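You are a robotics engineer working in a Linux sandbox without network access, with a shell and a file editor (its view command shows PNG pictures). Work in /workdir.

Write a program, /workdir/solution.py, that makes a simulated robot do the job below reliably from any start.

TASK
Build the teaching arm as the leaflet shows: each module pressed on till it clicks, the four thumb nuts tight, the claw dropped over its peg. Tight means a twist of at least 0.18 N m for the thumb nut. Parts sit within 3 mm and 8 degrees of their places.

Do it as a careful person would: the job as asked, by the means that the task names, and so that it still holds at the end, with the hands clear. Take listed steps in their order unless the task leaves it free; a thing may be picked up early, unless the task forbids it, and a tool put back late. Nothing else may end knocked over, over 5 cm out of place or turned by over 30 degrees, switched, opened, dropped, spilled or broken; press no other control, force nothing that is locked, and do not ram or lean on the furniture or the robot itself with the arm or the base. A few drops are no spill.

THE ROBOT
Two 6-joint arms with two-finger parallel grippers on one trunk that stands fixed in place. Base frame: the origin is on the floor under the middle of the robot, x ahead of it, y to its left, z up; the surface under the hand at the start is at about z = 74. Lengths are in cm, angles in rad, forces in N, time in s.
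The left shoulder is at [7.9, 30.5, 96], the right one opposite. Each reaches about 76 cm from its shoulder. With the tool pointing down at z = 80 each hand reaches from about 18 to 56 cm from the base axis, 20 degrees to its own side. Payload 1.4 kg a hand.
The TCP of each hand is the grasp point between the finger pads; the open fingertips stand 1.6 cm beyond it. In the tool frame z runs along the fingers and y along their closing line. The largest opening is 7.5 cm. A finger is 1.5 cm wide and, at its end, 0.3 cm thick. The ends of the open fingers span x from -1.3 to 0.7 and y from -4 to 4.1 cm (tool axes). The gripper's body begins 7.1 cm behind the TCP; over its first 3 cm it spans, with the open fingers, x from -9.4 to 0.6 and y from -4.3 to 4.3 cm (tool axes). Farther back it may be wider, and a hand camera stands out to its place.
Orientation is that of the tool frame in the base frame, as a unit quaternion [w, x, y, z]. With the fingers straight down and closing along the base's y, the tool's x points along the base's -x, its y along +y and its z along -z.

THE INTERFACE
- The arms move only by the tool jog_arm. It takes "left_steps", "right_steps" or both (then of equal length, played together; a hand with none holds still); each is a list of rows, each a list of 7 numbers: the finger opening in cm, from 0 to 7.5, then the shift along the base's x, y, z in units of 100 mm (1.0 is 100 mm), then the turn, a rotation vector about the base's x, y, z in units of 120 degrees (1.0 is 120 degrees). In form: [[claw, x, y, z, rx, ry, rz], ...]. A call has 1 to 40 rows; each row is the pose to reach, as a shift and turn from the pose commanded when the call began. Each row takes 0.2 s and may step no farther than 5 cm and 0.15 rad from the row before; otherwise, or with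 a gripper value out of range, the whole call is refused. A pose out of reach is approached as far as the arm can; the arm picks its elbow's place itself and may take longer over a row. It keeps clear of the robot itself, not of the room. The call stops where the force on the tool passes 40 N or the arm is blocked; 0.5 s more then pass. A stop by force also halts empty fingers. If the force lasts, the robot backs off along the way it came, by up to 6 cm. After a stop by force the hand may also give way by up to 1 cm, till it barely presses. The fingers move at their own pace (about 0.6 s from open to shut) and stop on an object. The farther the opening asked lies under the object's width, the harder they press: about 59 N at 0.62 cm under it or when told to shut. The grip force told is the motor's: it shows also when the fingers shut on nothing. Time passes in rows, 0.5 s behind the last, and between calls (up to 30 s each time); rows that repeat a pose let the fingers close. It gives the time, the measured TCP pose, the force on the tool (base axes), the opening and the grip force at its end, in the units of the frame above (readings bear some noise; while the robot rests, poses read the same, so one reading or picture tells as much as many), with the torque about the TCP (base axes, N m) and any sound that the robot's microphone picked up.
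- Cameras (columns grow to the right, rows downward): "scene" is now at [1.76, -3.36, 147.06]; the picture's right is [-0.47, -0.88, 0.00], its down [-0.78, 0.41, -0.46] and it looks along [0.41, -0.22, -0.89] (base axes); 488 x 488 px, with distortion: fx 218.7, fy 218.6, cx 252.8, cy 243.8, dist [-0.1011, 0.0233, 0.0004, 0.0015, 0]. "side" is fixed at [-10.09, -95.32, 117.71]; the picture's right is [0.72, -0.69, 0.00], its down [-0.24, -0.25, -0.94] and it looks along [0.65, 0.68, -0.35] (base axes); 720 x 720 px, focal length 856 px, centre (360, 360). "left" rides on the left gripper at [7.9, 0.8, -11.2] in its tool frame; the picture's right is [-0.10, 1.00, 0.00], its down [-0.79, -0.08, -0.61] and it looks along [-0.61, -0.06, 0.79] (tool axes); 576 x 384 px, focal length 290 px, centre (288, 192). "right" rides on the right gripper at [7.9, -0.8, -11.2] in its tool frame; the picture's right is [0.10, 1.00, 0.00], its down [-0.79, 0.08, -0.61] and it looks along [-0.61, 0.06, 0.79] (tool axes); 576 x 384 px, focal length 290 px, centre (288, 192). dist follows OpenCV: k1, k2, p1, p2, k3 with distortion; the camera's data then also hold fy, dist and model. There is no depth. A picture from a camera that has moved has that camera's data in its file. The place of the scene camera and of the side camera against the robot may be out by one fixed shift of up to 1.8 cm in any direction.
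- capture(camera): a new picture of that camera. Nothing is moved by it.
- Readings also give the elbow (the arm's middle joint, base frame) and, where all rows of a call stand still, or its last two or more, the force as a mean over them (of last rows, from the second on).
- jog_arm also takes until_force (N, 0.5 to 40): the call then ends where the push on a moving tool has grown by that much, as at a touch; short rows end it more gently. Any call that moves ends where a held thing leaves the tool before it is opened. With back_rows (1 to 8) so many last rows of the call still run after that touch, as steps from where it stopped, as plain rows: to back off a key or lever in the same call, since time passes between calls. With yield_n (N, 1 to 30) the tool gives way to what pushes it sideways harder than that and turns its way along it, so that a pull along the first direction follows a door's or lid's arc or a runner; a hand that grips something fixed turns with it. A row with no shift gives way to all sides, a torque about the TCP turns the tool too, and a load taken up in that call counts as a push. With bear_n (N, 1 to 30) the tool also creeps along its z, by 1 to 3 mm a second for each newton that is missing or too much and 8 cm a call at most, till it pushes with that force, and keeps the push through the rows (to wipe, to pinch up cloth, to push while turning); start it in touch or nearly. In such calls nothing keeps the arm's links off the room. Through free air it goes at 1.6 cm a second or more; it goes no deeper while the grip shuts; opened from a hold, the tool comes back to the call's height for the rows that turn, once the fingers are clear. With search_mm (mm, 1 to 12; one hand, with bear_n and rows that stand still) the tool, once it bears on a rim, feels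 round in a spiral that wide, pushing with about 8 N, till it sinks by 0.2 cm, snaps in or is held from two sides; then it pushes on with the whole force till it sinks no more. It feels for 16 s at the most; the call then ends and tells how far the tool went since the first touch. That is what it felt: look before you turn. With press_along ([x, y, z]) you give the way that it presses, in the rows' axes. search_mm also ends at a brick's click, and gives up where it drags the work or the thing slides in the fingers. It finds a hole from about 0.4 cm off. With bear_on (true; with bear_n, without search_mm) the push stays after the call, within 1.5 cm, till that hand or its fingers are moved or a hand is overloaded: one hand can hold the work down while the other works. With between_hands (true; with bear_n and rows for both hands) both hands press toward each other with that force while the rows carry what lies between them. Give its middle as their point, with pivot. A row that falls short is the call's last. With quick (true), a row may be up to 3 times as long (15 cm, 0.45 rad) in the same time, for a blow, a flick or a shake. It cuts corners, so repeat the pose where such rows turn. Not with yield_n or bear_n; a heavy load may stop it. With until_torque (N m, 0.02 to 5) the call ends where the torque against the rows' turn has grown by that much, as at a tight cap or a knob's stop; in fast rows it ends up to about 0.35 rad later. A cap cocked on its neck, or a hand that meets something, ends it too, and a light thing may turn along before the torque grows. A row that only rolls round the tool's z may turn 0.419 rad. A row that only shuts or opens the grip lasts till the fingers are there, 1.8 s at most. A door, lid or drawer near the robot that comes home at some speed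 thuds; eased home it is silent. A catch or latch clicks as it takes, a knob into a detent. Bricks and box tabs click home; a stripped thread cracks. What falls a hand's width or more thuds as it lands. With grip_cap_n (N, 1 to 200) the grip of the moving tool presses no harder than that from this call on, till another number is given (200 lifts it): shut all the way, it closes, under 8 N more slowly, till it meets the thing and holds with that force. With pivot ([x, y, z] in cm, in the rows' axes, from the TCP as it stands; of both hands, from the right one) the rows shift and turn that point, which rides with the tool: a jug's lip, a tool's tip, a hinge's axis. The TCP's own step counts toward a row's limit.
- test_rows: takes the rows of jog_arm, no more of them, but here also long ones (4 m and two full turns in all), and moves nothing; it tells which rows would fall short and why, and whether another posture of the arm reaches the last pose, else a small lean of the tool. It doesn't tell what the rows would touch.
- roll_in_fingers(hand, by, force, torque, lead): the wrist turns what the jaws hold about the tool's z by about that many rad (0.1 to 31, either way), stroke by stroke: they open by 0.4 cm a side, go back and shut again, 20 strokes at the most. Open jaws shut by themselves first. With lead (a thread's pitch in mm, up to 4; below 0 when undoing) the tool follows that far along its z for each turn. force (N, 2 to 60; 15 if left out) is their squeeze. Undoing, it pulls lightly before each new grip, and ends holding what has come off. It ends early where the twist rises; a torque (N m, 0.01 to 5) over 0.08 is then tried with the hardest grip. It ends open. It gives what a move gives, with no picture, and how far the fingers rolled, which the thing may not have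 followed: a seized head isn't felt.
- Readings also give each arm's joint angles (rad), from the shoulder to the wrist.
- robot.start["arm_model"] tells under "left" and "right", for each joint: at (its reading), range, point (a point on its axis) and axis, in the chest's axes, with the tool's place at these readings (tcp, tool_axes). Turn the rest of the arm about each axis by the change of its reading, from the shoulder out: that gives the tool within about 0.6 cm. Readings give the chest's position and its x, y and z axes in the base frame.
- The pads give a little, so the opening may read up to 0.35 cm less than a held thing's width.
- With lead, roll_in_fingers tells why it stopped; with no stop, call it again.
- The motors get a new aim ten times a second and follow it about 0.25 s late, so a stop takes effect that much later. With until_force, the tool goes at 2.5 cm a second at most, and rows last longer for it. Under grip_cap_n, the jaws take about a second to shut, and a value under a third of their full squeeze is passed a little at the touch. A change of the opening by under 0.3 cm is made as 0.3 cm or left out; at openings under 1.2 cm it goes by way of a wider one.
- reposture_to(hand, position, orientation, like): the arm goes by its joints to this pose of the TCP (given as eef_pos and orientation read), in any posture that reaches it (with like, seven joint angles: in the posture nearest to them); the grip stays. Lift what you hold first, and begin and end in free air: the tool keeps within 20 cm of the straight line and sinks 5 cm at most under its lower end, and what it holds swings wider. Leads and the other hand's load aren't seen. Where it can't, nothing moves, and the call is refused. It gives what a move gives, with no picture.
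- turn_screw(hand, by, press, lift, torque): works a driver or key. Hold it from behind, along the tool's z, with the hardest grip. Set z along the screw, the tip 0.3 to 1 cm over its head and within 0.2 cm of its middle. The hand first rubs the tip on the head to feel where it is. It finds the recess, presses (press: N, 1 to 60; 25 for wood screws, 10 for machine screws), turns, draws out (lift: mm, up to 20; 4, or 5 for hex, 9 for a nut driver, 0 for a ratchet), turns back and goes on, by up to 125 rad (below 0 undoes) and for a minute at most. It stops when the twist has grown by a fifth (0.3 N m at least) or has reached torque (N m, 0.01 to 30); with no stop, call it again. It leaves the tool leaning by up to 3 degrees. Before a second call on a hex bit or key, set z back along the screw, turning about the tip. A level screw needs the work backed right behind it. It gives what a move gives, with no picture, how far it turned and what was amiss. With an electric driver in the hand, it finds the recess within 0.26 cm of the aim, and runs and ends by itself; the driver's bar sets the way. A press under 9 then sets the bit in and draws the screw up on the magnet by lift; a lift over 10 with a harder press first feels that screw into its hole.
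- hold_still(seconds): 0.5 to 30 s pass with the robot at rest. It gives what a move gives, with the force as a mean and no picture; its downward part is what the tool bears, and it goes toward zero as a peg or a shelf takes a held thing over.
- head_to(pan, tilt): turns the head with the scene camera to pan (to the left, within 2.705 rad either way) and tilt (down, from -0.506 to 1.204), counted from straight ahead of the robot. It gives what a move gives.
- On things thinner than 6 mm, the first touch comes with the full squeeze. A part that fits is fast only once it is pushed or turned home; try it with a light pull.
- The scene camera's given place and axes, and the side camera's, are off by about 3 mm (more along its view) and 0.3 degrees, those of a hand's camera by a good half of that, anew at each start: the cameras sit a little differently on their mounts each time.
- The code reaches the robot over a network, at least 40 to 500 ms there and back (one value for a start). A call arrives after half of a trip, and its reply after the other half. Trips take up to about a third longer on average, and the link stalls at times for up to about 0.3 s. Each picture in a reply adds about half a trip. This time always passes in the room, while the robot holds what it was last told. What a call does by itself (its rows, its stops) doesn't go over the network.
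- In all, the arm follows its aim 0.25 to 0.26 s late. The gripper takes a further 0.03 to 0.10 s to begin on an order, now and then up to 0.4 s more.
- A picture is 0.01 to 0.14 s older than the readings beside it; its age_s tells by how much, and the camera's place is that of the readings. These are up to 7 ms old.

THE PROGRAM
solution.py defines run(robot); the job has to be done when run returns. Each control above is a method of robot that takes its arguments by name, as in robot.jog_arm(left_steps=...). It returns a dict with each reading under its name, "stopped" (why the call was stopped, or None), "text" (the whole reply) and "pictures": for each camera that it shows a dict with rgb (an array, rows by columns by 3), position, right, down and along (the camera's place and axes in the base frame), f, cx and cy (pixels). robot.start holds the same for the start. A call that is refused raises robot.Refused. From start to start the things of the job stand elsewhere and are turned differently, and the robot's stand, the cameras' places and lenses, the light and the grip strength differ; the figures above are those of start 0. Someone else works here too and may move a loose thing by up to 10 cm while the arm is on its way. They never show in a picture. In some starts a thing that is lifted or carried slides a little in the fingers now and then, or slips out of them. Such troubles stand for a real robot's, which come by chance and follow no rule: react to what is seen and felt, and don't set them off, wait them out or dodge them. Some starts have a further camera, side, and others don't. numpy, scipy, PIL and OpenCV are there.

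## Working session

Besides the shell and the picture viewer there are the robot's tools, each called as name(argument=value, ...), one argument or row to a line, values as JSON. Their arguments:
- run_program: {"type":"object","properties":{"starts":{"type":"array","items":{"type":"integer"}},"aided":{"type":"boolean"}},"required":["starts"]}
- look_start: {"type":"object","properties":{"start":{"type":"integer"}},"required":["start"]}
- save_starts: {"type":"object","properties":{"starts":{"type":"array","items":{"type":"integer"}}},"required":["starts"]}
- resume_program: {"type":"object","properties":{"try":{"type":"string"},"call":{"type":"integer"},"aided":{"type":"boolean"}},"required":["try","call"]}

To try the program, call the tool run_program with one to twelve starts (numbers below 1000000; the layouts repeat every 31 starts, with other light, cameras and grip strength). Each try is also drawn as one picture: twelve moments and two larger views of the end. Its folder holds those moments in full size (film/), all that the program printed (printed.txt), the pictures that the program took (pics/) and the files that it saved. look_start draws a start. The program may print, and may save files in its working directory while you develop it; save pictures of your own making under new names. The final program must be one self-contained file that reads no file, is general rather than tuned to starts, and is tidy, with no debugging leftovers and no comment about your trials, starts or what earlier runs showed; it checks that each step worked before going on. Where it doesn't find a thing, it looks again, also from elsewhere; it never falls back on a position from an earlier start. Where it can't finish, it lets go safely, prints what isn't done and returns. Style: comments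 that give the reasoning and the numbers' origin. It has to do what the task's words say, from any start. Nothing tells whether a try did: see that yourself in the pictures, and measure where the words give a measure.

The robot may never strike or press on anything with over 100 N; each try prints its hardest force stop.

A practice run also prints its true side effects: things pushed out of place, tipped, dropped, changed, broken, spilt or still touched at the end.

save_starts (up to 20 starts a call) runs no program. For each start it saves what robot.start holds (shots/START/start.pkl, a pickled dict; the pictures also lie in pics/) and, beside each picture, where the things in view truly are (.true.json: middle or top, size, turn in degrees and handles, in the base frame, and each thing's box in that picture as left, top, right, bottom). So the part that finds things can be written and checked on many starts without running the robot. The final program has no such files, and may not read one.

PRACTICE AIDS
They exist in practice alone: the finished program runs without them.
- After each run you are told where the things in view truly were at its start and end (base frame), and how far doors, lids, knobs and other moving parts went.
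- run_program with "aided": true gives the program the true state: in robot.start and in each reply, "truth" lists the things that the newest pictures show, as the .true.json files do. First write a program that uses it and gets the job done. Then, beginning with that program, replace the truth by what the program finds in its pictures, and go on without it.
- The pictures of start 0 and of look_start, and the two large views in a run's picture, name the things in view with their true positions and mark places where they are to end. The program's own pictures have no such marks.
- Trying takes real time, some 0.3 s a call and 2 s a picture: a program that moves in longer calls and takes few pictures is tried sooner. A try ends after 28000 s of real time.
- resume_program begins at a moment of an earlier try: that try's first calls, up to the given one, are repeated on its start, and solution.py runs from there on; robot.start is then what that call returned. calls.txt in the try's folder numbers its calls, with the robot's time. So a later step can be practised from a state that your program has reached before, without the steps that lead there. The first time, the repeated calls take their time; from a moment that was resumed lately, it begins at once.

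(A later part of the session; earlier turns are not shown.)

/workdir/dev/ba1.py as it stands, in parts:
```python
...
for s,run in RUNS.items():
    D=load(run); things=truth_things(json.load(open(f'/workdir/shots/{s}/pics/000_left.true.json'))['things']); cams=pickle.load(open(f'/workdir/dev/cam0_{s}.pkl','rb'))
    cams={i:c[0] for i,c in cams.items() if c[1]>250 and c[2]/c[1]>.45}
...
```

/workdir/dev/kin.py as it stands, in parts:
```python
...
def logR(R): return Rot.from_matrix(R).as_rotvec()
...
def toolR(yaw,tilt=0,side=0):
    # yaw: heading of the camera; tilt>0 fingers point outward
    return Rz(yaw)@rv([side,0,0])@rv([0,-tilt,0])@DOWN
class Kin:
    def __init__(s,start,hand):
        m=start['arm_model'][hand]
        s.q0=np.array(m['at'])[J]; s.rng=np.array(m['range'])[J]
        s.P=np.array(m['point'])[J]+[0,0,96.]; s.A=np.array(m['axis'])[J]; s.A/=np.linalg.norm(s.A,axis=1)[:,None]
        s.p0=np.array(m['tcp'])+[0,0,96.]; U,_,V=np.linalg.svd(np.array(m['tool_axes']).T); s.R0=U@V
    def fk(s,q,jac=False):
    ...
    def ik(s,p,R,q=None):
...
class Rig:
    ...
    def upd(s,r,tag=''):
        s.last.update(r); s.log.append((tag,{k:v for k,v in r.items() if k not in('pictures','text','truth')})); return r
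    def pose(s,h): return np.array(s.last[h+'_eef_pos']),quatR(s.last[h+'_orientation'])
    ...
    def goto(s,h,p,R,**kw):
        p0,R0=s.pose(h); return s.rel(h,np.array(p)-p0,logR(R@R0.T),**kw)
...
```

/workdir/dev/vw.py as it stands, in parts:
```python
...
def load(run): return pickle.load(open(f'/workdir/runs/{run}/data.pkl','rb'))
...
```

```bash
cd /workdir; cat $(ls -d runs/* | tail -1)/printed.txt
```

```text
go err [-0.44  0.05 -0.08] [ 0.2  1.2 -0.2] F [-6.2, -3.3, 0.1] t 3.7 None
hold err [-0.2   0.12  0.01] [ 0.2  0.7 -0.2] F [-6.6, -3.3, -0.2] t 5.0 None
hold err [-0.19  0.12  0.01] [ 0.2  0.7 -0.2] F [-5.1, -3.2, 0.5] t 6.7 None
corr err [-0.08  0.02 -0.13] [-0.   0.4  0.1] F [0.8, 1.5, 0.9] t 7.7 None
corr err [-0.05 -0.07 -0.3 ] [-0.   0.2  0.1] F [6.4, 4.4, 1.0] t 8.7 None
corr err [ 0.17  0.04 -0.05] [ 0.2 -0.5  0. ] F [0.5, 0.4, -2.6] t 9.7 None
corr err [0.29 0.14 0.29] [ 0.4 -0.7 -0. ] F [2.0, 2.1, 0.0] t 10.7 None
[0.05, 0, 0] err [-0.04 -0.03  0.  ] [-0.  -0.   0.1] F [3.4, 2.3, -0.5] t 11.7 None
[0.05, 0, 0] err [ 0.05 -0.01  0.05] [ 0.   0.  -0.1] F [-3.8, -2.3, -2.3] t 12.7 None
[0.1, 0, 0] err [0.09 0.02 0.14] [-0.  -0.1 -0. ] F [-6.1, -4.0, -0.3] t 13.7 None
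[-0.1, 0, 0] err [0.01 0.02 0.02] [ 0.1 -0.   0. ] F [-2.2, -1.8, -0.5] t 14.7 None
[-0.1, 0, 0] err [-0.13 -0.01 -0.09] [-0.2  0.2  0.1] F [1.6, 2.7, 1.1] t 15.7 None
[0, 0.1, 0] err [-0.04 -0.01 -0.03] [0. 0. 0.] F [3.5, 2.1, -0.1] t 16.6 None
[0, 0.1, 0] err [-0.04  0.08 -0.01] [ 0.1 -0.   0.1] F [0.9, 0.2, -0.5] t 17.6 None
[0, -0.1, 0] err [0.   0.   0.01] [0. 0. 0.] F [2.0, -0.3, -0.8] t 18.6 None
[0, -0.1, 0] err [ 0.03 -0.14 -0.02] [-0.1  0.  -0.1] F [4.0, 1.9, 0.9] t 19.6 None
[0, 0.3, 0] err [-0.03  0.2   0.04] [ 0.1 -0.1  0.1] F [-4.9, -2.4, -2.7] t 20.6 None
[0, 0, -0.1] err [0.   0.01 0.01] [0. 0. 0.] F [-3.4, -3.0, -0.6] t 21.6 None
[0, 0, -0.3] err [-0.02  0.01 -0.06] [-0.1 -0.  -0. ] F [-0.6, -1.4, 2.1] t 22.6 None
[0, 0, -1] err [-0.32 -0.14 -1.07] [-0.4  0.7  0. ] F [-1.7, -0.1, 2.6] t 23.6 None
[0, 0, -1] err [ 0.05 -0.02 -0.99] [0. 0. 0.] F [0.0, -0.9, 2.1] t 24.6 None
[0, 0, 1] err [0.41 0.27 0.69] [ 0.5 -0.9 -0. ] F [-3.1, -2.0, -1.1] t 25.6 None
go err [ 0.08 -0.28  0.31] [-0.5 -0.8 -0.8] F [-7.3, -2.6, -0.7] t 27.1 None
hold err [-0.18 -0.33  0.05] [-0.7  0.3 -0.6] F [2.9, 1.6, 1.2] t 28.4 None
hold err [-0.19 -0.33  0.04] [-0.7  0.3 -0.6] F [4.1, 1.7, 1.1] t 30.2 None
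corr err [-0.16 -0.18  0.1 ] [-0.6  0.2 -0.1] F [-6.9, -2.7, 0.1] t 31.2 None
corr err [0.03 0.12 0.07] [ 0.1 -0.2  0. ] F [-7.5, -2.6, -0.3] t 32.3 None
corr err [-0.02 -0.01 -0.13] [0.3 0.  0.1] F [3.9, 1.2, 1.7] t 33.2 None
corr err [0.4  0.26 0.2 ] [ 0.6 -0.7  0.1] F [-7.2, -3.3, -0.8] t 34.2 None
[0.05, 0, 0] err [-0.02 -0.01 -0.01] [-0.1  0.2 -0. ] F [-7.2, -4.2, -0.1] t 35.2 None
[0.05, 0, 0] err [ 0.1  -0.05 -0.01] [-0.  -0.2 -0. ] F [-8.3, -3.1, 0.3] t 36.2 None
[0.1, 0, 0] err [0.12 0.09 0.04] [ 0.1 -0.   0. ] F [-8.5, -3.6, -0.6] t 37.2 None
[-0.1, 0, 0] err [-0.11 -0.08 -0.07] [-0.2  0.2 -0. ] F [2.0, 2.3, 1.0] t 38.2 None
[-0.1, 0, 0] err [-0.2   0.03 -0.17] [-0.   0.3  0.1] F [5.4, 2.0, 0.4] t 39.2 None
[0, 0.1, 0] err [-0.02  0.05 -0.03] [0. 0. 0.] F [-0.2, -0.3, -0.1] t 40.2 None
[0, 0.1, 0] err [-0.02  0.04  0.02] [-0.  -0.   0.1] F [-1.0, -0.9, -0.9] t 41.1 None
[0, -0.1, 0] err [ 0.01 -0.01  0.01] [0. 0. 0.] F [4.2, 2.2, 1.0] t 42.1 None
[0, -0.1, 0] err [-0.06 -0.19 -0.13] [-0.1  0.2 -0.1] F [5.0, 2.7, -1.1] t 43.1 None
[0, 0.3, 0] err [0.05 0.29 0.13] [ 0.1 -0.2  0.1] F [-5.6, -2.8, -1.5] t 44.1 None
[0, 0, -0.1] err [-0.02  0.07  0.01] [-0.  -0.   0.1] F [-3.0, -1.6, -0.3] t 45.1 None
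[0, 0, -0.3] err [-0.01 -0.03 -0.1 ] [-0.   0.1  0. ] F [-0.3, -0.4, 1.9] t 46.1 None
[0, 0, -1] err [-0.23 -0.09 -1.06] [-0.2  0.5 -0. ] F [-0.4, 0.9, 1.8] t 47.1 None
[0, 0, -1] err [ 0.02 -0.06 -0.94] [ 0.  -0.1 -0. ] F [0.4, -0.4, 2.6] t 48.2 None
[0, 0, 1] err [0.37 0.19 0.57] [ 0.4 -0.7 -0. ] F [-2.8, -2.1, -1.4] t 49.1 None
above err [-0.03  0.19 -0.08] [0.5 0.2 1. ] F [-1.6, -0.1, 1.9] t 56.3 None
down err [ 0.11  0.08 -0.28] [0.2 0.  1. ] F [-0.5, -0.9, 2.7] t 57.3 None
down err [ 0.09  0.13 -0.56] [0.3 0.  0.8] F [-0.5, -0.2, 2.7] t 58.3 None
down err [ 0.11  0.12 -0.92] [0.3 0.  0.8] F [-1.4, -0.7, 4.7] t 59.3 None
down err [ 0.07  0.11 -0.99] [0.4 0.  0.9] F [-4.5, 1.1, 19.9] t 60.3 None
down err [ 0.    0.14 -1.15] [0.4 0.2 0.7] F [-6.1, 1.0, 30.2] t 61.3 None
down err [-0.1   0.24 -1.37] [0.7 0.5 0.6] F [-7.0, 0.0, 32.7] t 62.2 None
down err [ 0.06  0.18 -1.03] [0.9 0.  0.2] F [-5.4, 3.1, 22.2] t 63.4 stopped in row 1 (right hand): the force on the tool passed its limit at 51 N (the readings are from after the stop); the commanded pose is now the measured one
down err [ 0.03  0.22 -1.11] [1.  0.4 0.1] F [-6.8, 1.9, 29.1] t 64.4 None
down err [-0.14  0.33 -1.39] [1.4 0.8 0.1] F [-5.8, 1.8, 33.3] t 65.4 None
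down err [ 0.04  0.18 -1.04] [1.2 0.3 0. ] F [-4.4, 2.5, 20.3] t 66.6 stopped in row 1 (right hand): the force on the tool passed its limit at 47 N (the readings are from after the stop); the commanded pose is now the measured one
above err [-0.71  0.69  0.07] [ 1.9  1.6 -0.2] F [0.0, -0.3, 2.5] t 68.6 None
until err [-0.53  0.56 -0.89] [ 1.7  1.2 -0.1] F [2.3, -2.0, 1.2] t 70.5 stopped in row 6 (right hand): the force on the tool changed by as much as was asked; the commanded pose now lies on the row's line, as far along as the tool got
clock: 70.5
left_eef_pos: [29.89, 45.16, 99.98]
left_orientation: [0.096, 0.001, 0.995, 0.004]
left_force: [-0.8, -0.9, -0.6]
left_ft_torque: [0.03, 0.02, 0.01]
left_finger_gap: 7.5
left_finger_force: 0.0
left_joint angles: [-0.541, 0.03, 0.0, 1.7, 1.243, 1.478, -0.536]
left_elbow: [8.41, 31.39, 122
bear err [-0.59  0.61 -1.09] [ 1.6  1.3 -0.1] F [-7.2, 3.3, 27.4] t 73.1 None
clock: 73.1
left_eef_pos: [29.89, 45.16, 99.98]
left_orientation: [0.096, 0.001, 0.995, 0.004]
left_force: [-0.3, -1.2, 0.4]
left_mean force: [-0.1, -0.34, -0.35]
left_ft_torque: [0.03, 0.04, 0.01]
left_finger_gap: 7.5
left_finger_force: 0.1
left_joint angles: [-0.541, 0.03, 0.0, 1.7, 1.243, 1.478, -0.536]
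left_elbow: [8.41, 31.39, 122.43]
right_eef_pos: [29.41, -47.39, 75.91]
right_orientation: [
hold err [-0.59  0.61 -1.09] [ 1.6  1.3 -0.1] F [-7.3, 2.2, 27.8] t 74.9 None
search err [-0.86  0.23 -0.88] [-0.3 -2.7  0.6] F [4.3, -2.6, 0.2] t 91.9 None
clock: 91.9
left_eef_pos: [29.89, 45.17, 99.98]
left_orientation: [0.096, 0.001, 0.995, 0.004]
left_force: [0.4, 0.4, 0.0]
left_mean force: [-0.04, -0.14, -0.04]
left_ft_torque: [0.01, -0.02, -0.02]
left_finger_gap: 7.5
left_finger_force: 0.1
left_joint angles: [-0.541, 0.03, 0.0, 1.7, 1.243, 1.478, -0.536]
left_elbow: [8.41, 31.39, 122.43]
right_eef_pos: [29.14, -47.77, 76.12]
right_orientation: [0.239, -0.006, 0.971, -0.001]
right_force: [4.3, -2.6, 0.2]
right_mean force: [-1.57, 0.46, 10.57]
right_ft_torque: [0.05, -0.02, 0.02]
right_finger_gap: 0.0
right_finger_force: 0.4
right_joint angles: [-0.742, 0.312, 0.0, 2.506, -0.044, 1.251, -0.695]
right_elbow: [13.52, -36.81, 121.1]
right join
up err [-1.88  0.6   3.64] [ 0.1 -0.1  0. ] F [-0.4, 1.4, -2.6] t 93.1 None
```

```bash
cd /workdir; cat > solution.py <<'EOF'
import sys; sys.path.insert(0,'/workdir/dev')
from kin import *
D=np.radians
np.set_printoptions(precision=2,suppress=True,linewidth=200)
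def run(robot):
    g=Rig(robot); h='right'; rng=np.random.default_rng(1); K=g.kin[h]; L=[]
    g.goto('left',[30,45,100],toolR(0,0.2))
    def rec(tag):
        L.append((tag,qc.copy(),g.q(h),g.pose(h),g.last[h+'_force'],g.last[h+'_ft_torque'],g.last['clock']))
    def go(qs,tag):
        nonlocal qc
        p0,R0=K.fk(qc); rows=[]
        for q in qs:
            p,R=K.fk(q); rows.append([7.5,*map(float,(p-p0)/10),*map(float,logR(R@R0.T)/D(120))])
        g.upd(robot.jog_arm(right_steps=rows)); qc=np.array(qs[-1]); rec(tag)
    for P,R in(([50,-5,88],toolR(0,D(25))),([38,-20,86],toolR(0.3,D(0)))):
        x,y,z,w=Rot.from_matrix(R).as_quat()
        r=g.upd(robot.reposture_to(hand=h,position=P,orientation=[w,x,y,z])); print(r['text'][-700:-250])
        qc,_=K.ik(np.array(P,float),R,g.q(h)); rec('repost')
        g.upd(robot.hold_still(seconds=1)); rec('hold')
        for s,n in((1,8),(-1,14)):
            for i in range(n): go([qc+D(.12)*s*np.array([1,1,1,-1,1,1])],'small')
        for i in range(10):
            d=D(rng.choice([-1,1],6)*rng.uniform(.7,2.5,6)); n=[1,3,6][i%3]
            go([qc+d*(k+1)/n for k in range(n)],'big%d'%n)
            g.upd(robot.hold_still(seconds=.5)); rec('hold')
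        for i in range(4):
            d=D(rng.choice([-1,1],6)*rng.uniform(.7,2.5,6)); a=D(np.array([.6,.6,.8,1.,1.,1.]))
            go([qc+d+a*(1-k/10)*(-1)**k for k in range(11)],'dither')
    pickle.dump((L,dict(robot.start)['arm_model']),open('L.pkl','wb'))
EOF
cat > dev/fr.py <<'EOF'
import sys,glob; sys.path.insert(0,'/workdir/dev')
from kin import *
np.set_printoptions(precision=2,suppress=True,linewidth=200)
for f in sys.argv[1:]:
    L,m=pickle.load(open(f+'/L.pkl','rb')); K=Kin({'arm_model':m},'right'); print(f)
    for i,(tag,qc,q,(p,R),F,M,t) in enumerate(L):
        _,_,Jm,_,_=K.fk(q,True); tau=-(Jm[:3].T@np.array(F)/100+Jm[3:].T@M)
        print('%-7s'%tag,np.degrees(qc-q),tau,t)
EOF
```

```text
(no output)
```

run_program(
  starts=[24,18],
)

```text
start 24: the program ran to its end; ended at 129 s after 97 calls; force stops 0; side effects: none; picture: runs/007_start24/film.png
truly, at the start (base frame, cm): arm base middle [48.5, -3.2, 77.2], turned -90.0 degrees; battery pack middle [36.9, -19.1, 74.9], turned -55.0 degrees; spacer middle [52.2, 39.9, 76.7], turned -94.0 degrees; spacer middle [51.8, 34.9, 76.7], turned -94.0 degrees; spacer middle [51.5, 30.0, 76.7], turned -94.0 degrees; spacer middle [51.2, 25.0, 76.7], turned -94.0 degrees; deck plate middle [61.2, 22.9, 75.7], turned -88.0 degrees; claw middle [63.1, -32.0, 75.1], turned -83.0 degrees; control board middle [44.6, -21.3, 75.2], turned -91.0 degrees; radio module middle [47.0, -33.3, 75.0], turned -85.0 degrees; base servo middle [35.3, 12.1, 76.6], turned -67.0 degrees; thumb nut middle [46.6, 40.3, 75.4], turned -94.0 degrees; thumb nut middle [46.2, 35.3, 75.4], turned -94.0 degrees; thumb nut middle [45.9, 30.3, 75.4], turned -94.0 degrees; thumb nut middle [45.6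, 25.3, 75.4], turned -94.0 degrees; turret disc middle [54.6, -19.9, 75.1], turned -116.0 degrees
truly, at the end (base frame, cm): arm base middle [48.5, -3.2, 77.2], turned -90.0 degrees; battery pack middle [36.9, -19.1, 74.9], turned -55.0 degrees; spacer middle [52.2, 39.9, 76.7], turned -94.0 degrees; spacer middle [51.8, 34.9, 76.7], turned -94.0 degrees; spacer middle [51.5, 30.0, 76.7], turned -94.0 degrees; spacer middle [51.2, 25.0, 76.7], turned -94.0 degrees; deck plate middle [61.2, 22.9, 75.7], turned -88.0 degrees; claw middle [63.1, -32.0, 75.1], turned -83.0 degrees; control board middle [44.6, -21.3, 75.2], turned -91.0 degrees; radio module middle [47.0, -33.3, 75.0], turned -85.0 degrees; base servo middle [35.3, 12.1, 76.6], turned -67.0 degrees; thumb nut middle [46.6, 40.3, 75.4], turned -94.0 degrees; thumb nut middle [46.2, 35.3, 75.4], turned -94.0 degrees; thumb nut middle [45.9, 30.3, 75.4], turned -94.0 degrees; thumb nut middle [45.6, 25.3, 75.4], turned -94.0 degrees; turret disc middle [54.6, -19.9, 75.1], turned -116.0 degrees
.92, 45.14, 99.88]
left_orientation: [0.095, 0.002, 0.995, 0.003]
left_force: [1.2, 1.7, 0.4]
left_ft_torque: [0.07, 0.06, -0.03]
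left_finger_gap: 7.5
left_finger_force: 0.0
left_joint angles: [-0.539, 0.033, 0.0, 1.7, 1.243, 1.48, -0.538]
left_elbow: [8.51, 31.51, 122.4]
right_eef_pos: [49.15, -5.04, 87.94]
right_orientation: [0.2, 0.001, 0.98, 0.001]
right_force: [-5.4, -3.0, 0.1]
right_ft_torque: [-0.01, 0.07, 0.01]
right_finger_gap: 7.5
right
.08, 99.97]
left_orientation: [0.097, 0.002, 0.995, 0.003]
left_force: [-0.4, 0.2, 0.5]
left_ft_torque: [0.04, 0.03, -0.01]
left_finger_gap: 7.5
left_finger_force: 0.0
left_joint angles: [-0.539, 0.03, 0.0, 1.7, 1.243, 1.477, -0.536]
left_elbow: [8.4, 31.42, 122.39]
right_eef_pos: [38.2, -20.13, 85.93]
right_orientation: [0.003, -0.129, 0.992, -0.013]
right_force: [3.2, 1.5, 0.0]
right_ft_torque: [-0.03, -0.07, -0.06]
right_finger_gap: 7.5
right_

start 18: the program ran to its end; ended at 149 s after 97 calls; force stops 0; side effects: none; picture: runs/007_start18/film.png
truly, at the start (base frame, cm): arm base middle [49.6, -0.5, 77.2], turned -85.0 degrees; battery pack middle [36.0, -8.3, 74.9], turned -106.0 degrees; spacer middle [36.4, 41.0, 76.7], turned -64.0 degrees; spacer middle [38.6, 36.5, 76.7], turned -64.0 degrees; spacer middle [40.8, 32.0, 76.7], turned -64.0 degrees; spacer middle [43.1, 27.5, 76.7], turned -64.0 degrees; deck plate middle [55.7, 21.9, 75.7], turned -85.0 degrees; claw middle [56.3, -27.9, 75.1], turned -109.0 degrees; control board middle [47.5, -27.0, 75.2], turned -77.0 degrees; radio module middle [33.7, -24.8, 75.0], turned -76.0 degrees; base servo middle [36.8, 9.9, 76.6], turned -98.0 degrees; thumb nut middle [31.4, 38.5, 75.4], turned -64.0 degrees; thumb nut middle [33.6, 34.0, 75.4], turned -64.0 degrees; thumb nut middle [35.8, 29.5, 75.4], turned -64.0 degrees; thumb nut middle [38.0, 25.0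, 75.4], turned -64.0 degrees; turret disc middle [57.7, -17.0, 75.1], turned -90.0 degrees
truly, at the end (base frame, cm): arm base middle [49.6, -0.5, 77.2], turned -85.0 degrees; battery pack middle [36.0, -8.3, 74.9], turned -106.0 degrees; spacer middle [36.4, 41.0, 76.7], turned -64.0 degrees; spacer middle [38.6, 36.5, 76.7], turned -64.0 degrees; spacer middle [40.8, 32.0, 76.7], turned -64.0 degrees; spacer middle [43.1, 27.5, 76.7], turned -64.0 degrees; deck plate middle [55.7, 21.9, 75.7], turned -85.0 degrees; claw middle [56.3, -27.9, 75.1], turned -109.0 degrees; control board middle [47.5, -27.0, 75.2], turned -77.0 degrees; radio module middle [33.7, -24.8, 75.0], turned -76.0 degrees; base servo middle [36.8, 9.9, 76.6], turned -98.0 degrees; thumb nut middle [31.4, 38.5, 75.4], turned -64.0 degrees; thumb nut middle [33.6, 34.0, 75.4], turned -64.0 degrees; thumb nut middle [35.8, 29.5, 75.4], turned -64.0 degrees; thumb nut middle [38.0, 25.0, 75.4], turned -64.0 degrees; turret disc middle [57.7, -17.0, 75.1], turned -90.0 degrees
left_orientation: [0.101, -0.003, 0.995, 0.005]
left_force: [-3.3, -2.4, -1.0]
left_ft_torque: [0.04, -0.01, 0.02]
left_finger_gap: 7.5
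left_finger_force: 0.0
left_joint angles: [-0.543, 0.012, 0.0, 1.717, 1.232, 1.477, -0.527]
left_elbow: [7.99, 31.19, 122.41]
right_eef_pos: [49.49, -5.07, 88.05]
right_orientation: [0.205, -0.018, 0.979, 0.002]
right_force: [-6.0, -3.7, -0.9]
right_ft_torque: [0.0, 0.1, 0.05]
right_finger_gap: 7.5
right_finger_f
99.97]
left_orientation: [0.101, -0.002, 0.995, 0.004]
left_force: [0.0, 0.3, 0.1]
left_ft_torque: [0.01, -0.02, 0.04]
left_finger_gap: 7.5
left_finger_force: 0.0
left_joint angles: [-0.541, 0.016, 0.0, 1.716, 1.234, 1.475, -0.529]
left_elbow: [8.11, 31.2, 122.41]
right_eef_pos: [38.3, -20.15, 85.84]
right_orientation: [0.005, -0.127, 0.992, -0.012]
right_force: [3.5, 1.4, -0.2]
right_ft_torque: [-0.03, -0.05, -0.01]
right_finger_gap: 7.5
right_f
```

```bash
cd /workdir; python3 dev/fr.py runs/007_start24 | head -50;  python3 dev/fr.py runs/007_start24 | sed -n '58,59p;72,73p;74,97p' | cut -c1-47; python3 dev/fr.py runs/007_start18 | sed -n '10,11p;24,49p' | cut -c1-47
```

```text
runs/007_start24
repost  [-0.12  0.31 -0.23 -1.65  1.02 -0.56] [-0.06 -0.51 -1.72 -1.54  0.05  0.15] 2.6
hold    [-0.12  0.2  -0.06 -0.56  0.33 -0.33] [-0.15 -0.57 -1.85 -1.63  0.13  0.07] 4.4
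small   [ 0.    0.32 -0.11 -0.39  0.45 -0.21] [-0.39  0.97  0.89  0.37  0.13 -0.08] 5.4
small   [ 0.01  0.44 -0.11 -0.28  0.46 -0.09] [ 0.03  0.85  0.41 -0.05  0.    0.  ] 6.3
small   [ 0.07  0.45 -0.62 -0.    0.58  0.03] [ 0.46  0.81  0.66  0.23 -0.09 -0.02] 7.3
small   [ 0.19  0.57 -0.55  0.05  0.7   0.15] [-0.11  0.75  0.7   0.28  0.09 -0.06] 8.3
small   [ 0.08  0.51 -0.55  0.16  0.53  0.27] [ 0.58 -1.12 -2.24 -1.73 -0.15  0.19] 9.3
small   [ 0.03  0.12  0.37 -0.07  0.42  0.28] [ 0.5  -1.02 -2.31 -1.8  -0.13  0.23] 10.3
small   [ 0.15  0.12  0.27 -0.08  0.54  0.28] [ 0.54  0.85  0.5   0.05 -0.16  0.05] 11.3
small   [ 0.04  0.24  0.33 -0.2   0.61  0.29] [ 0.24  0.49  0.06 -0.23 -0.06  0.08] 12.3
small   [-0.08  0.12 -0.02 -0.19  0.26  0.17] [ 0.42 -0.04 -0.77 -0.76 -0.12  0.15] 13.2
small   [-0.08  0.    0.09 -0.07  0.14  0.05] [ 0.13 -1.05 -1.84 -1.33  0.01  0.17] 14.2
small   [-0.03 -0.12  0.03  0.05  0.13  0.04] [-0.08  0.87  1.29  0.86 -0.01 -0.11] 15.2
small   [-0.15 -0.12 -0.09  0.17  0.01 -0.08] [-0.08 -0.1   0.49  0.57  0.06 -0.09] 16.2
small   [-0.16 -0.24  0.19  0.17 -0.11 -0.2 ] [ 0.09 -0.44 -0.83 -0.58 -0.04  0.03] 17.2
small   [-0.16 -0.36  0.07  0.23 -0.23 -0.32] [-0.03 -0.33 -0.    0.19  0.03 -0.04] 18.2
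small   [-0.17 -0.48  0.58 -0.05 -0.35 -0.44] [-0.02 -1.33 -1.38 -0.69  0.07  0.  ] 19.2
small   [-0.23 -0.43 -0.06 -0.04 -0.47 -0.33] [-0.39 -0.54  0.51  0.83  0.13 -0.13] 20.2
small   [-0.12 -0.55  0.11  0.08 -0.47 -0.39] [-0.98 -1.19 -0.82 -0.18  0.32 -0.12] 21.2
small   [-0.07 -0.67  0.39  0.08 -0.42 -0.28] [-0.02 -1.09 -0.76 -0.17  0.02 -0.06] 22.2
small   [ 0.04 -0.27 -0.19  0.03 -0.26 -0.23] [-0.17  0.86  2.14  1.76  0.02 -0.2 ] 23.2
small   [-0.08 -0.39 -0.25  0.15 -0.26 -0.35] [ 0.21 -1.4  -1.01 -0.29 -0.03 -0.01] 24.1
small   [-0.09 -0.51  0.14  0.27 -0.27 -0.35] [-0.31 -1.03 -1.04 -0.51  0.1  -0.03] 25.1
small   [-0.15 -0.52  0.02  0.16 -0.39 -0.36] [-0.58 -1.54 -1.05 -0.23  0.21 -0.05] 26.1
big1    [-0.03  0.45 -0.23  0.98 -0.73 -0.67] [-0.24  1.3   0.56 -0.1   0.03 -0.07] 27.1
hold    [ 0.08  0.23 -0.12  0.46 -0.33 -0.27] [-0.27 -0.63 -1.94 -1.62  0.1   0.05] 28.4
big3    [-0.24 -0.17 -0.08  0.66  0.09  0.47] [ 0.01  0.66  2.31  2.04  0.02 -0.13] 29.8
hold    [-0.12 -0.17 -0.13  0.66  0.09  0.29] [-0.09  1.17  2.32  1.77  0.06 -0.14] 31.0
big6    [-0.01 -0.14 -0.3  -0.17 -0.59  0.65] [ 0.56 -0.26  0.82  0.94 -0.26  0.02] 33.2
hold    [-0.01 -0.14 -0.19 -0.17 -0.48  0.36] [-0.15 -1.13 -0.98 -0.36  0.02  0.04] 34.5
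big1    [ 0.13 -0.25  0.03 -0.66 -0.62  0.88] [ 0.25  0.51  1.74  1.42 -0.16 -0.08] 35.5
hold    [ 0.13 -0.25  0.03 -0.43 -0.39  0.48] [-0.05 -0.49  0.33  0.58 -0.07 -0.04] 36.8
big3    [ 0.01 -0.1  -0.32  0.82  0.55 -0.41] [-0.21  0.32  1.69  1.56  0.14 -0.16] 38.1
hold    [ 0.01 -0.04 -0.32  0.82  0.55 -0.24] [-0.43  0.29  1.76  1.61  0.19 -0.22] 39.4
big6    [ 0.17  0.47 -0.22  0.76  0.73  0.3 ] [ 0.28  0.32 -0.17 -0.32 -0.07  0.1 ] 41.5
hold    [ 0.06  0.36 -0.22  0.65  0.39  0.24] [ 0.27  0.06 -0.74 -0.74 -0.1   0.13] 42.8
big1    [-0.07 -0.32 -0.16 -0.43 -0.32  0.67] [ 0.15 -0.75 -0.19  0.19 -0.06  0.03] 43.8
hold    [ 0.04 -0.32 -0.05 -0.43 -0.32  0.5 ] [ 0.16 -0.76 -0.5  -0.08 -0.09  0.05] 45.1
big3    [-0.07  0.62 -0.54  0.97  0.36 -0.55] [-0.19  0.45  0.39  0.18  0.13 -0.09] 46.5
hold    [-0.07  0.62 -0.59  0.97  0.36 -0.5 ] [-0.43  0.55  0.44  0.15  0.18 -0.06] 47.7
big6    [-0.13  0.41 -0.13 -0.3   0.48  0.53] [-0.6   1.16  0.57 -0.11  0.21  0.04] 49.7
hold    [-0.13  0.41 -0.13 -0.19  0.48  0.42] [-0.61  1.04  0.56 -0.06  0.26 -0.02] 51.0
big1    [-0.03 -0.29  0.11  0.47  0.76 -0.45] [-0.16  0.56  1.58  1.29  0.11 -0.22] 52.0
hold    [ 0.08 -0.29  0.05  0.47  0.65 -0.28] [ 0.17  0.55  1.9   1.58  0.04 -0.22] 53.3
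dither  [-0.    0.08 -0.5   0.09  0.2  -0.23] [-0.22  0.45  1.36  1.05  0.08 -0.11] 56.3
dither  [-0.08  0.14 -0.06  0.03 -0.11 -0.08] [ 0.24  0.72  0.86  0.4  -0.17  0.01] 59.3
dither  [-0.05  0.1   0.16 -0.03 -0.24 -0.2 ] [ 0.31  0.4   0.36  0.12 -0.18  0.03] 62.3
dither  [-0.03  0.07 -0.41  0.12  0.3  -0.24] [-0.02  0.12  1.35  1.24  0.02 -0.12] 65.3
repost  [-0.09 -0.32  0.34  0.02 -1.5  -2.43] [-0.11  0.41  1.22  0.9   0.03 -0.09] 66.5
small   [ 0.06  0.11  0.15 -0.48  0.31  0.3 ] [
small   [ 0.07  0.12  0.27 -0.43  0.43  0.42] [
small   [-0.17 -0.47  0.02  0.16 -0.49 -0.28] [
small   [-0.18 -0.47  0.19  0.05 -0.5  -0.4 ] [
big1    [-0.07 -0.25  0.17 -0.91 -0.59 -0.58] [
hold    [ 0.05 -0.25  0.17 -0.79 -0.3  -0.18] [
big3    [ 0.1   0.55 -0.02  0.61 -0.41  0.42] [
hold    [ 0.1   0.5  -0.14  0.5  -0.3   0.24] [
big6    [ 0.18  0.19 -0.07  0.41  0.55 -0.41] [
hold    [ 0.06  0.14  0.1   0.01  0.44 -0.41] [
big1    [ 0.13  0.4  -0.05 -0.71  0.52  0.67] [
hold    [ 0.13  0.34 -0.05 -0.31  0.35  0.38] [
big3    [0.07 0.15 0.23 0.35 0.59 0.73] [-0.22 
hold    [-0.04  0.15  0.06  0.35  0.42  0.55] [
big6    [ 0.14 -0.37  0.16  0.45  0.58 -0.6 ] [
hold    [ 0.14 -0.37  0.16  0.45  0.47 -0.49] [
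big1    [ 0.18  0.13  0.43 -0.96  0.72 -0.83] [
hold    [ 0.06  0.13  0.08 -0.44  0.32 -0.31] [
big3    [-0.2   0.25  0.08  0.49  0.37  0.56] [
hold    [-0.09  0.25  0.08  0.49  0.37  0.56] [
big6    [ 0.11 -0.5   0.3  -0.67 -0.21  0.74] [
hold    [ 0.11 -0.38  0.3  -0.5  -0.1   0.74] [
big1    [-0.04 -0.52  0.17  0.39  0.64 -0.49] [
hold    [ 0.08 -0.35  0.17  0.1   0.52 -0.26] [
dither  [ 0.08 -0.13  0.12 -0.19 -0.07  0.18] [
dither  [-0.11  0.02  0.14 -0.25 -0.2  -0.23] [
dither  [-0.04  0.    0.03 -0.03 -0.12  0.12] [
dither  [-0.02  0.13 -0.23 -0.12  0.24 -0.36] [
small   [ 0.16  0.28  0.15 -0.57  0.77  0.57] [
small   [ 0.05  0.4  -0.08 -0.57  0.49  0.63] [
small   [-0.08 -0.25 -0.2   0.19 -0.5  -0.47] [
small   [ 0.09 -0.37 -0.15  0.31 -0.27 -0.36] [
big1    [ 0.2   0.26 -0.18  0.78 -0.45 -0.44] [
hold    [ 0.26  0.15 -0.18  0.61 -0.22 -0.27] [
big3    [-0.12 -0.48 -0.02  0.63  0.38  0.47] [
hold    [-0.12 -0.48 -0.02  0.4   0.38  0.35] [
big6    [ 0.11 -0.45  0.26 -0.82 -0.48  0.36] [
hold    [ 0.11 -0.34  0.15 -0.71 -0.42  0.36] [
big1    [ 0.14 -0.44  0.08 -0.8  -0.62  0.88] [
hold    [ 0.02 -0.21 -0.15 -0.4  -0.22  0.37] [
big3    [ 0.13 -0.46  0.31  0.56  0.66 -0.53] [
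hold    [ 0.01 -0.46  0.2   0.28  0.15 -0.53] [
big6    [0.06 0.39 0.01 0.45 0.39 0.24] [ 0.47 
hold    [ 0.06  0.39 -0.17  0.39  0.39  0.13] [
big1    [ 0.11 -0.39 -0.23 -0.35 -0.21  0.79] [
hold    [ 0.11 -0.39  0.06 -0.35 -0.21  0.5 ] [
big3    [ 0.05  0.48 -0.48  0.89  0.36 -0.55] [
hold    [ 0.05  0.54 -0.48  0.83  0.36 -0.55] [
big6    [ 0.11  0.28  0.27 -0.79  0.76  0.59] [
hold    [-0.01  0.16  0.21 -0.5   0.36  0.42] [
big1    [-0.03  0.04 -0.36  0.44  0.65 -0.28] [
hold    [ 0.09  0.15 -0.53  0.44  0.53 -0.16] [
dither  [ 0.07  0.23 -0.16 -0.05  0.2  -0.23] [
dither  [ 0.04 -0.05  0.17 -0.05 -0.28 -0.19] [
dither  [-0.05  0.03  0.33 -0.12 -0.12  0.03] [
dither  [ 0.09 -0.06 -0.07  0.15  0.18 -0.01] [Exception ignored on flushing sys.stdout:
BrokenPipeError: [Errno 32] Broken pipe
```

```bash
cd /workdir; ls; ls dev runs; wc -l dev/*.py; cat solution.py
```

```text
dev
pics
runs
shots
solution.py
start0
v
dev:
__pycache__
arm.py
ba0.py
ba1.py
ba2.py
cam0_0.pkl
cam0_18.pkl
cam0_24.pkl
col.json
col.py
coldata.pkl
core.py
fr.py
kin.py
par.json
shapes.py
state.pkl
vis.py
vw.py

runs:
003_start0
004_start0
005_start18
005_start24
006_start24
007_start18
007_start24
   25 dev/arm.py
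   51 dev/ba0.py
   30 dev/ba1.py
   70 dev/ba2.py
   28 dev/col.py
   96 dev/core.py
    8 dev/fr.py
   62 dev/kin.py
   59 dev/shapes.py
  138 dev/vis.py
   12 dev/vw.py
  579 total
import sys; sys.path.insert(0,'/workdir/dev')
from kin import *
D=np.radians
np.set_printoptions(precision=2,suppress=True,linewidth=200)
def run(robot):
    g=Rig(robot); h='right'; rng=np.random.default_rng(1); K=g.kin[h]; L=[]
    g.goto('left',[30,45,100],toolR(0,0.2))
    def rec(tag):
        L.append((tag,qc.copy(),g.q(h),g.pose(h),g.last[h+'_force'],g.last[h+'_ft_torque'],g.last['clock']))
    def go(qs,tag):
        nonlocal qc
        p0,R0=K.fk(qc); rows=[]
        for q in qs:
            p,R=K.fk(q); rows.append([7.5,*map(float,(p-p0)/10),*map(float,logR(R@R0.T)/D(120))])
        g.upd(robot.jog_arm(right_steps=rows)); qc=np.array(qs[-1]); rec(tag)
    for P,R in(([50,-5,88],toolR(0,D(25))),([38,-20,86],toolR(0.3,D(0)))):
        x,y,z,w=Rot.from_matrix(R).as_quat()
        r=g.upd(robot.reposture_to(hand=h,position=P,orientation=[w,x,y,z])); print(r['text'][-700:-250])
        qc,_=K.ik(np.array(P,float),R,g.q(h)); rec('repost')
        g.upd(robot.hold_still(seconds=1)); rec('hold')
        for s,n in((1,8),(-1,14)):
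            for i in range(n): go([qc+D(.12)*s*np.array([1,1,1,-1,1,1])],'small')
        for i in range(10):
            d=D(rng.choice([-1,1],6)*rng.uniform(.7,2.5,6)); n=[1,3,6][i%3]
            go([qc+d*(k+1)/n for k in range(n)],'big%d'%n)
            g.upd(robot.hold_still(seconds=.5)); rec('hold')
        for i in range(4):
            d=D(rng.choice([-1,1],6)*rng.uniform(.7,2.5,6)); a=D(np.array([.6,.6,.8,1.,1.,1.]))
            go([qc+d+a*(1-k/10)*(-1)**k for k in range(11)],'dither')
    pickle.dump((L,dict(robot.start)['arm_model']),open('L.pkl','wb'))
```

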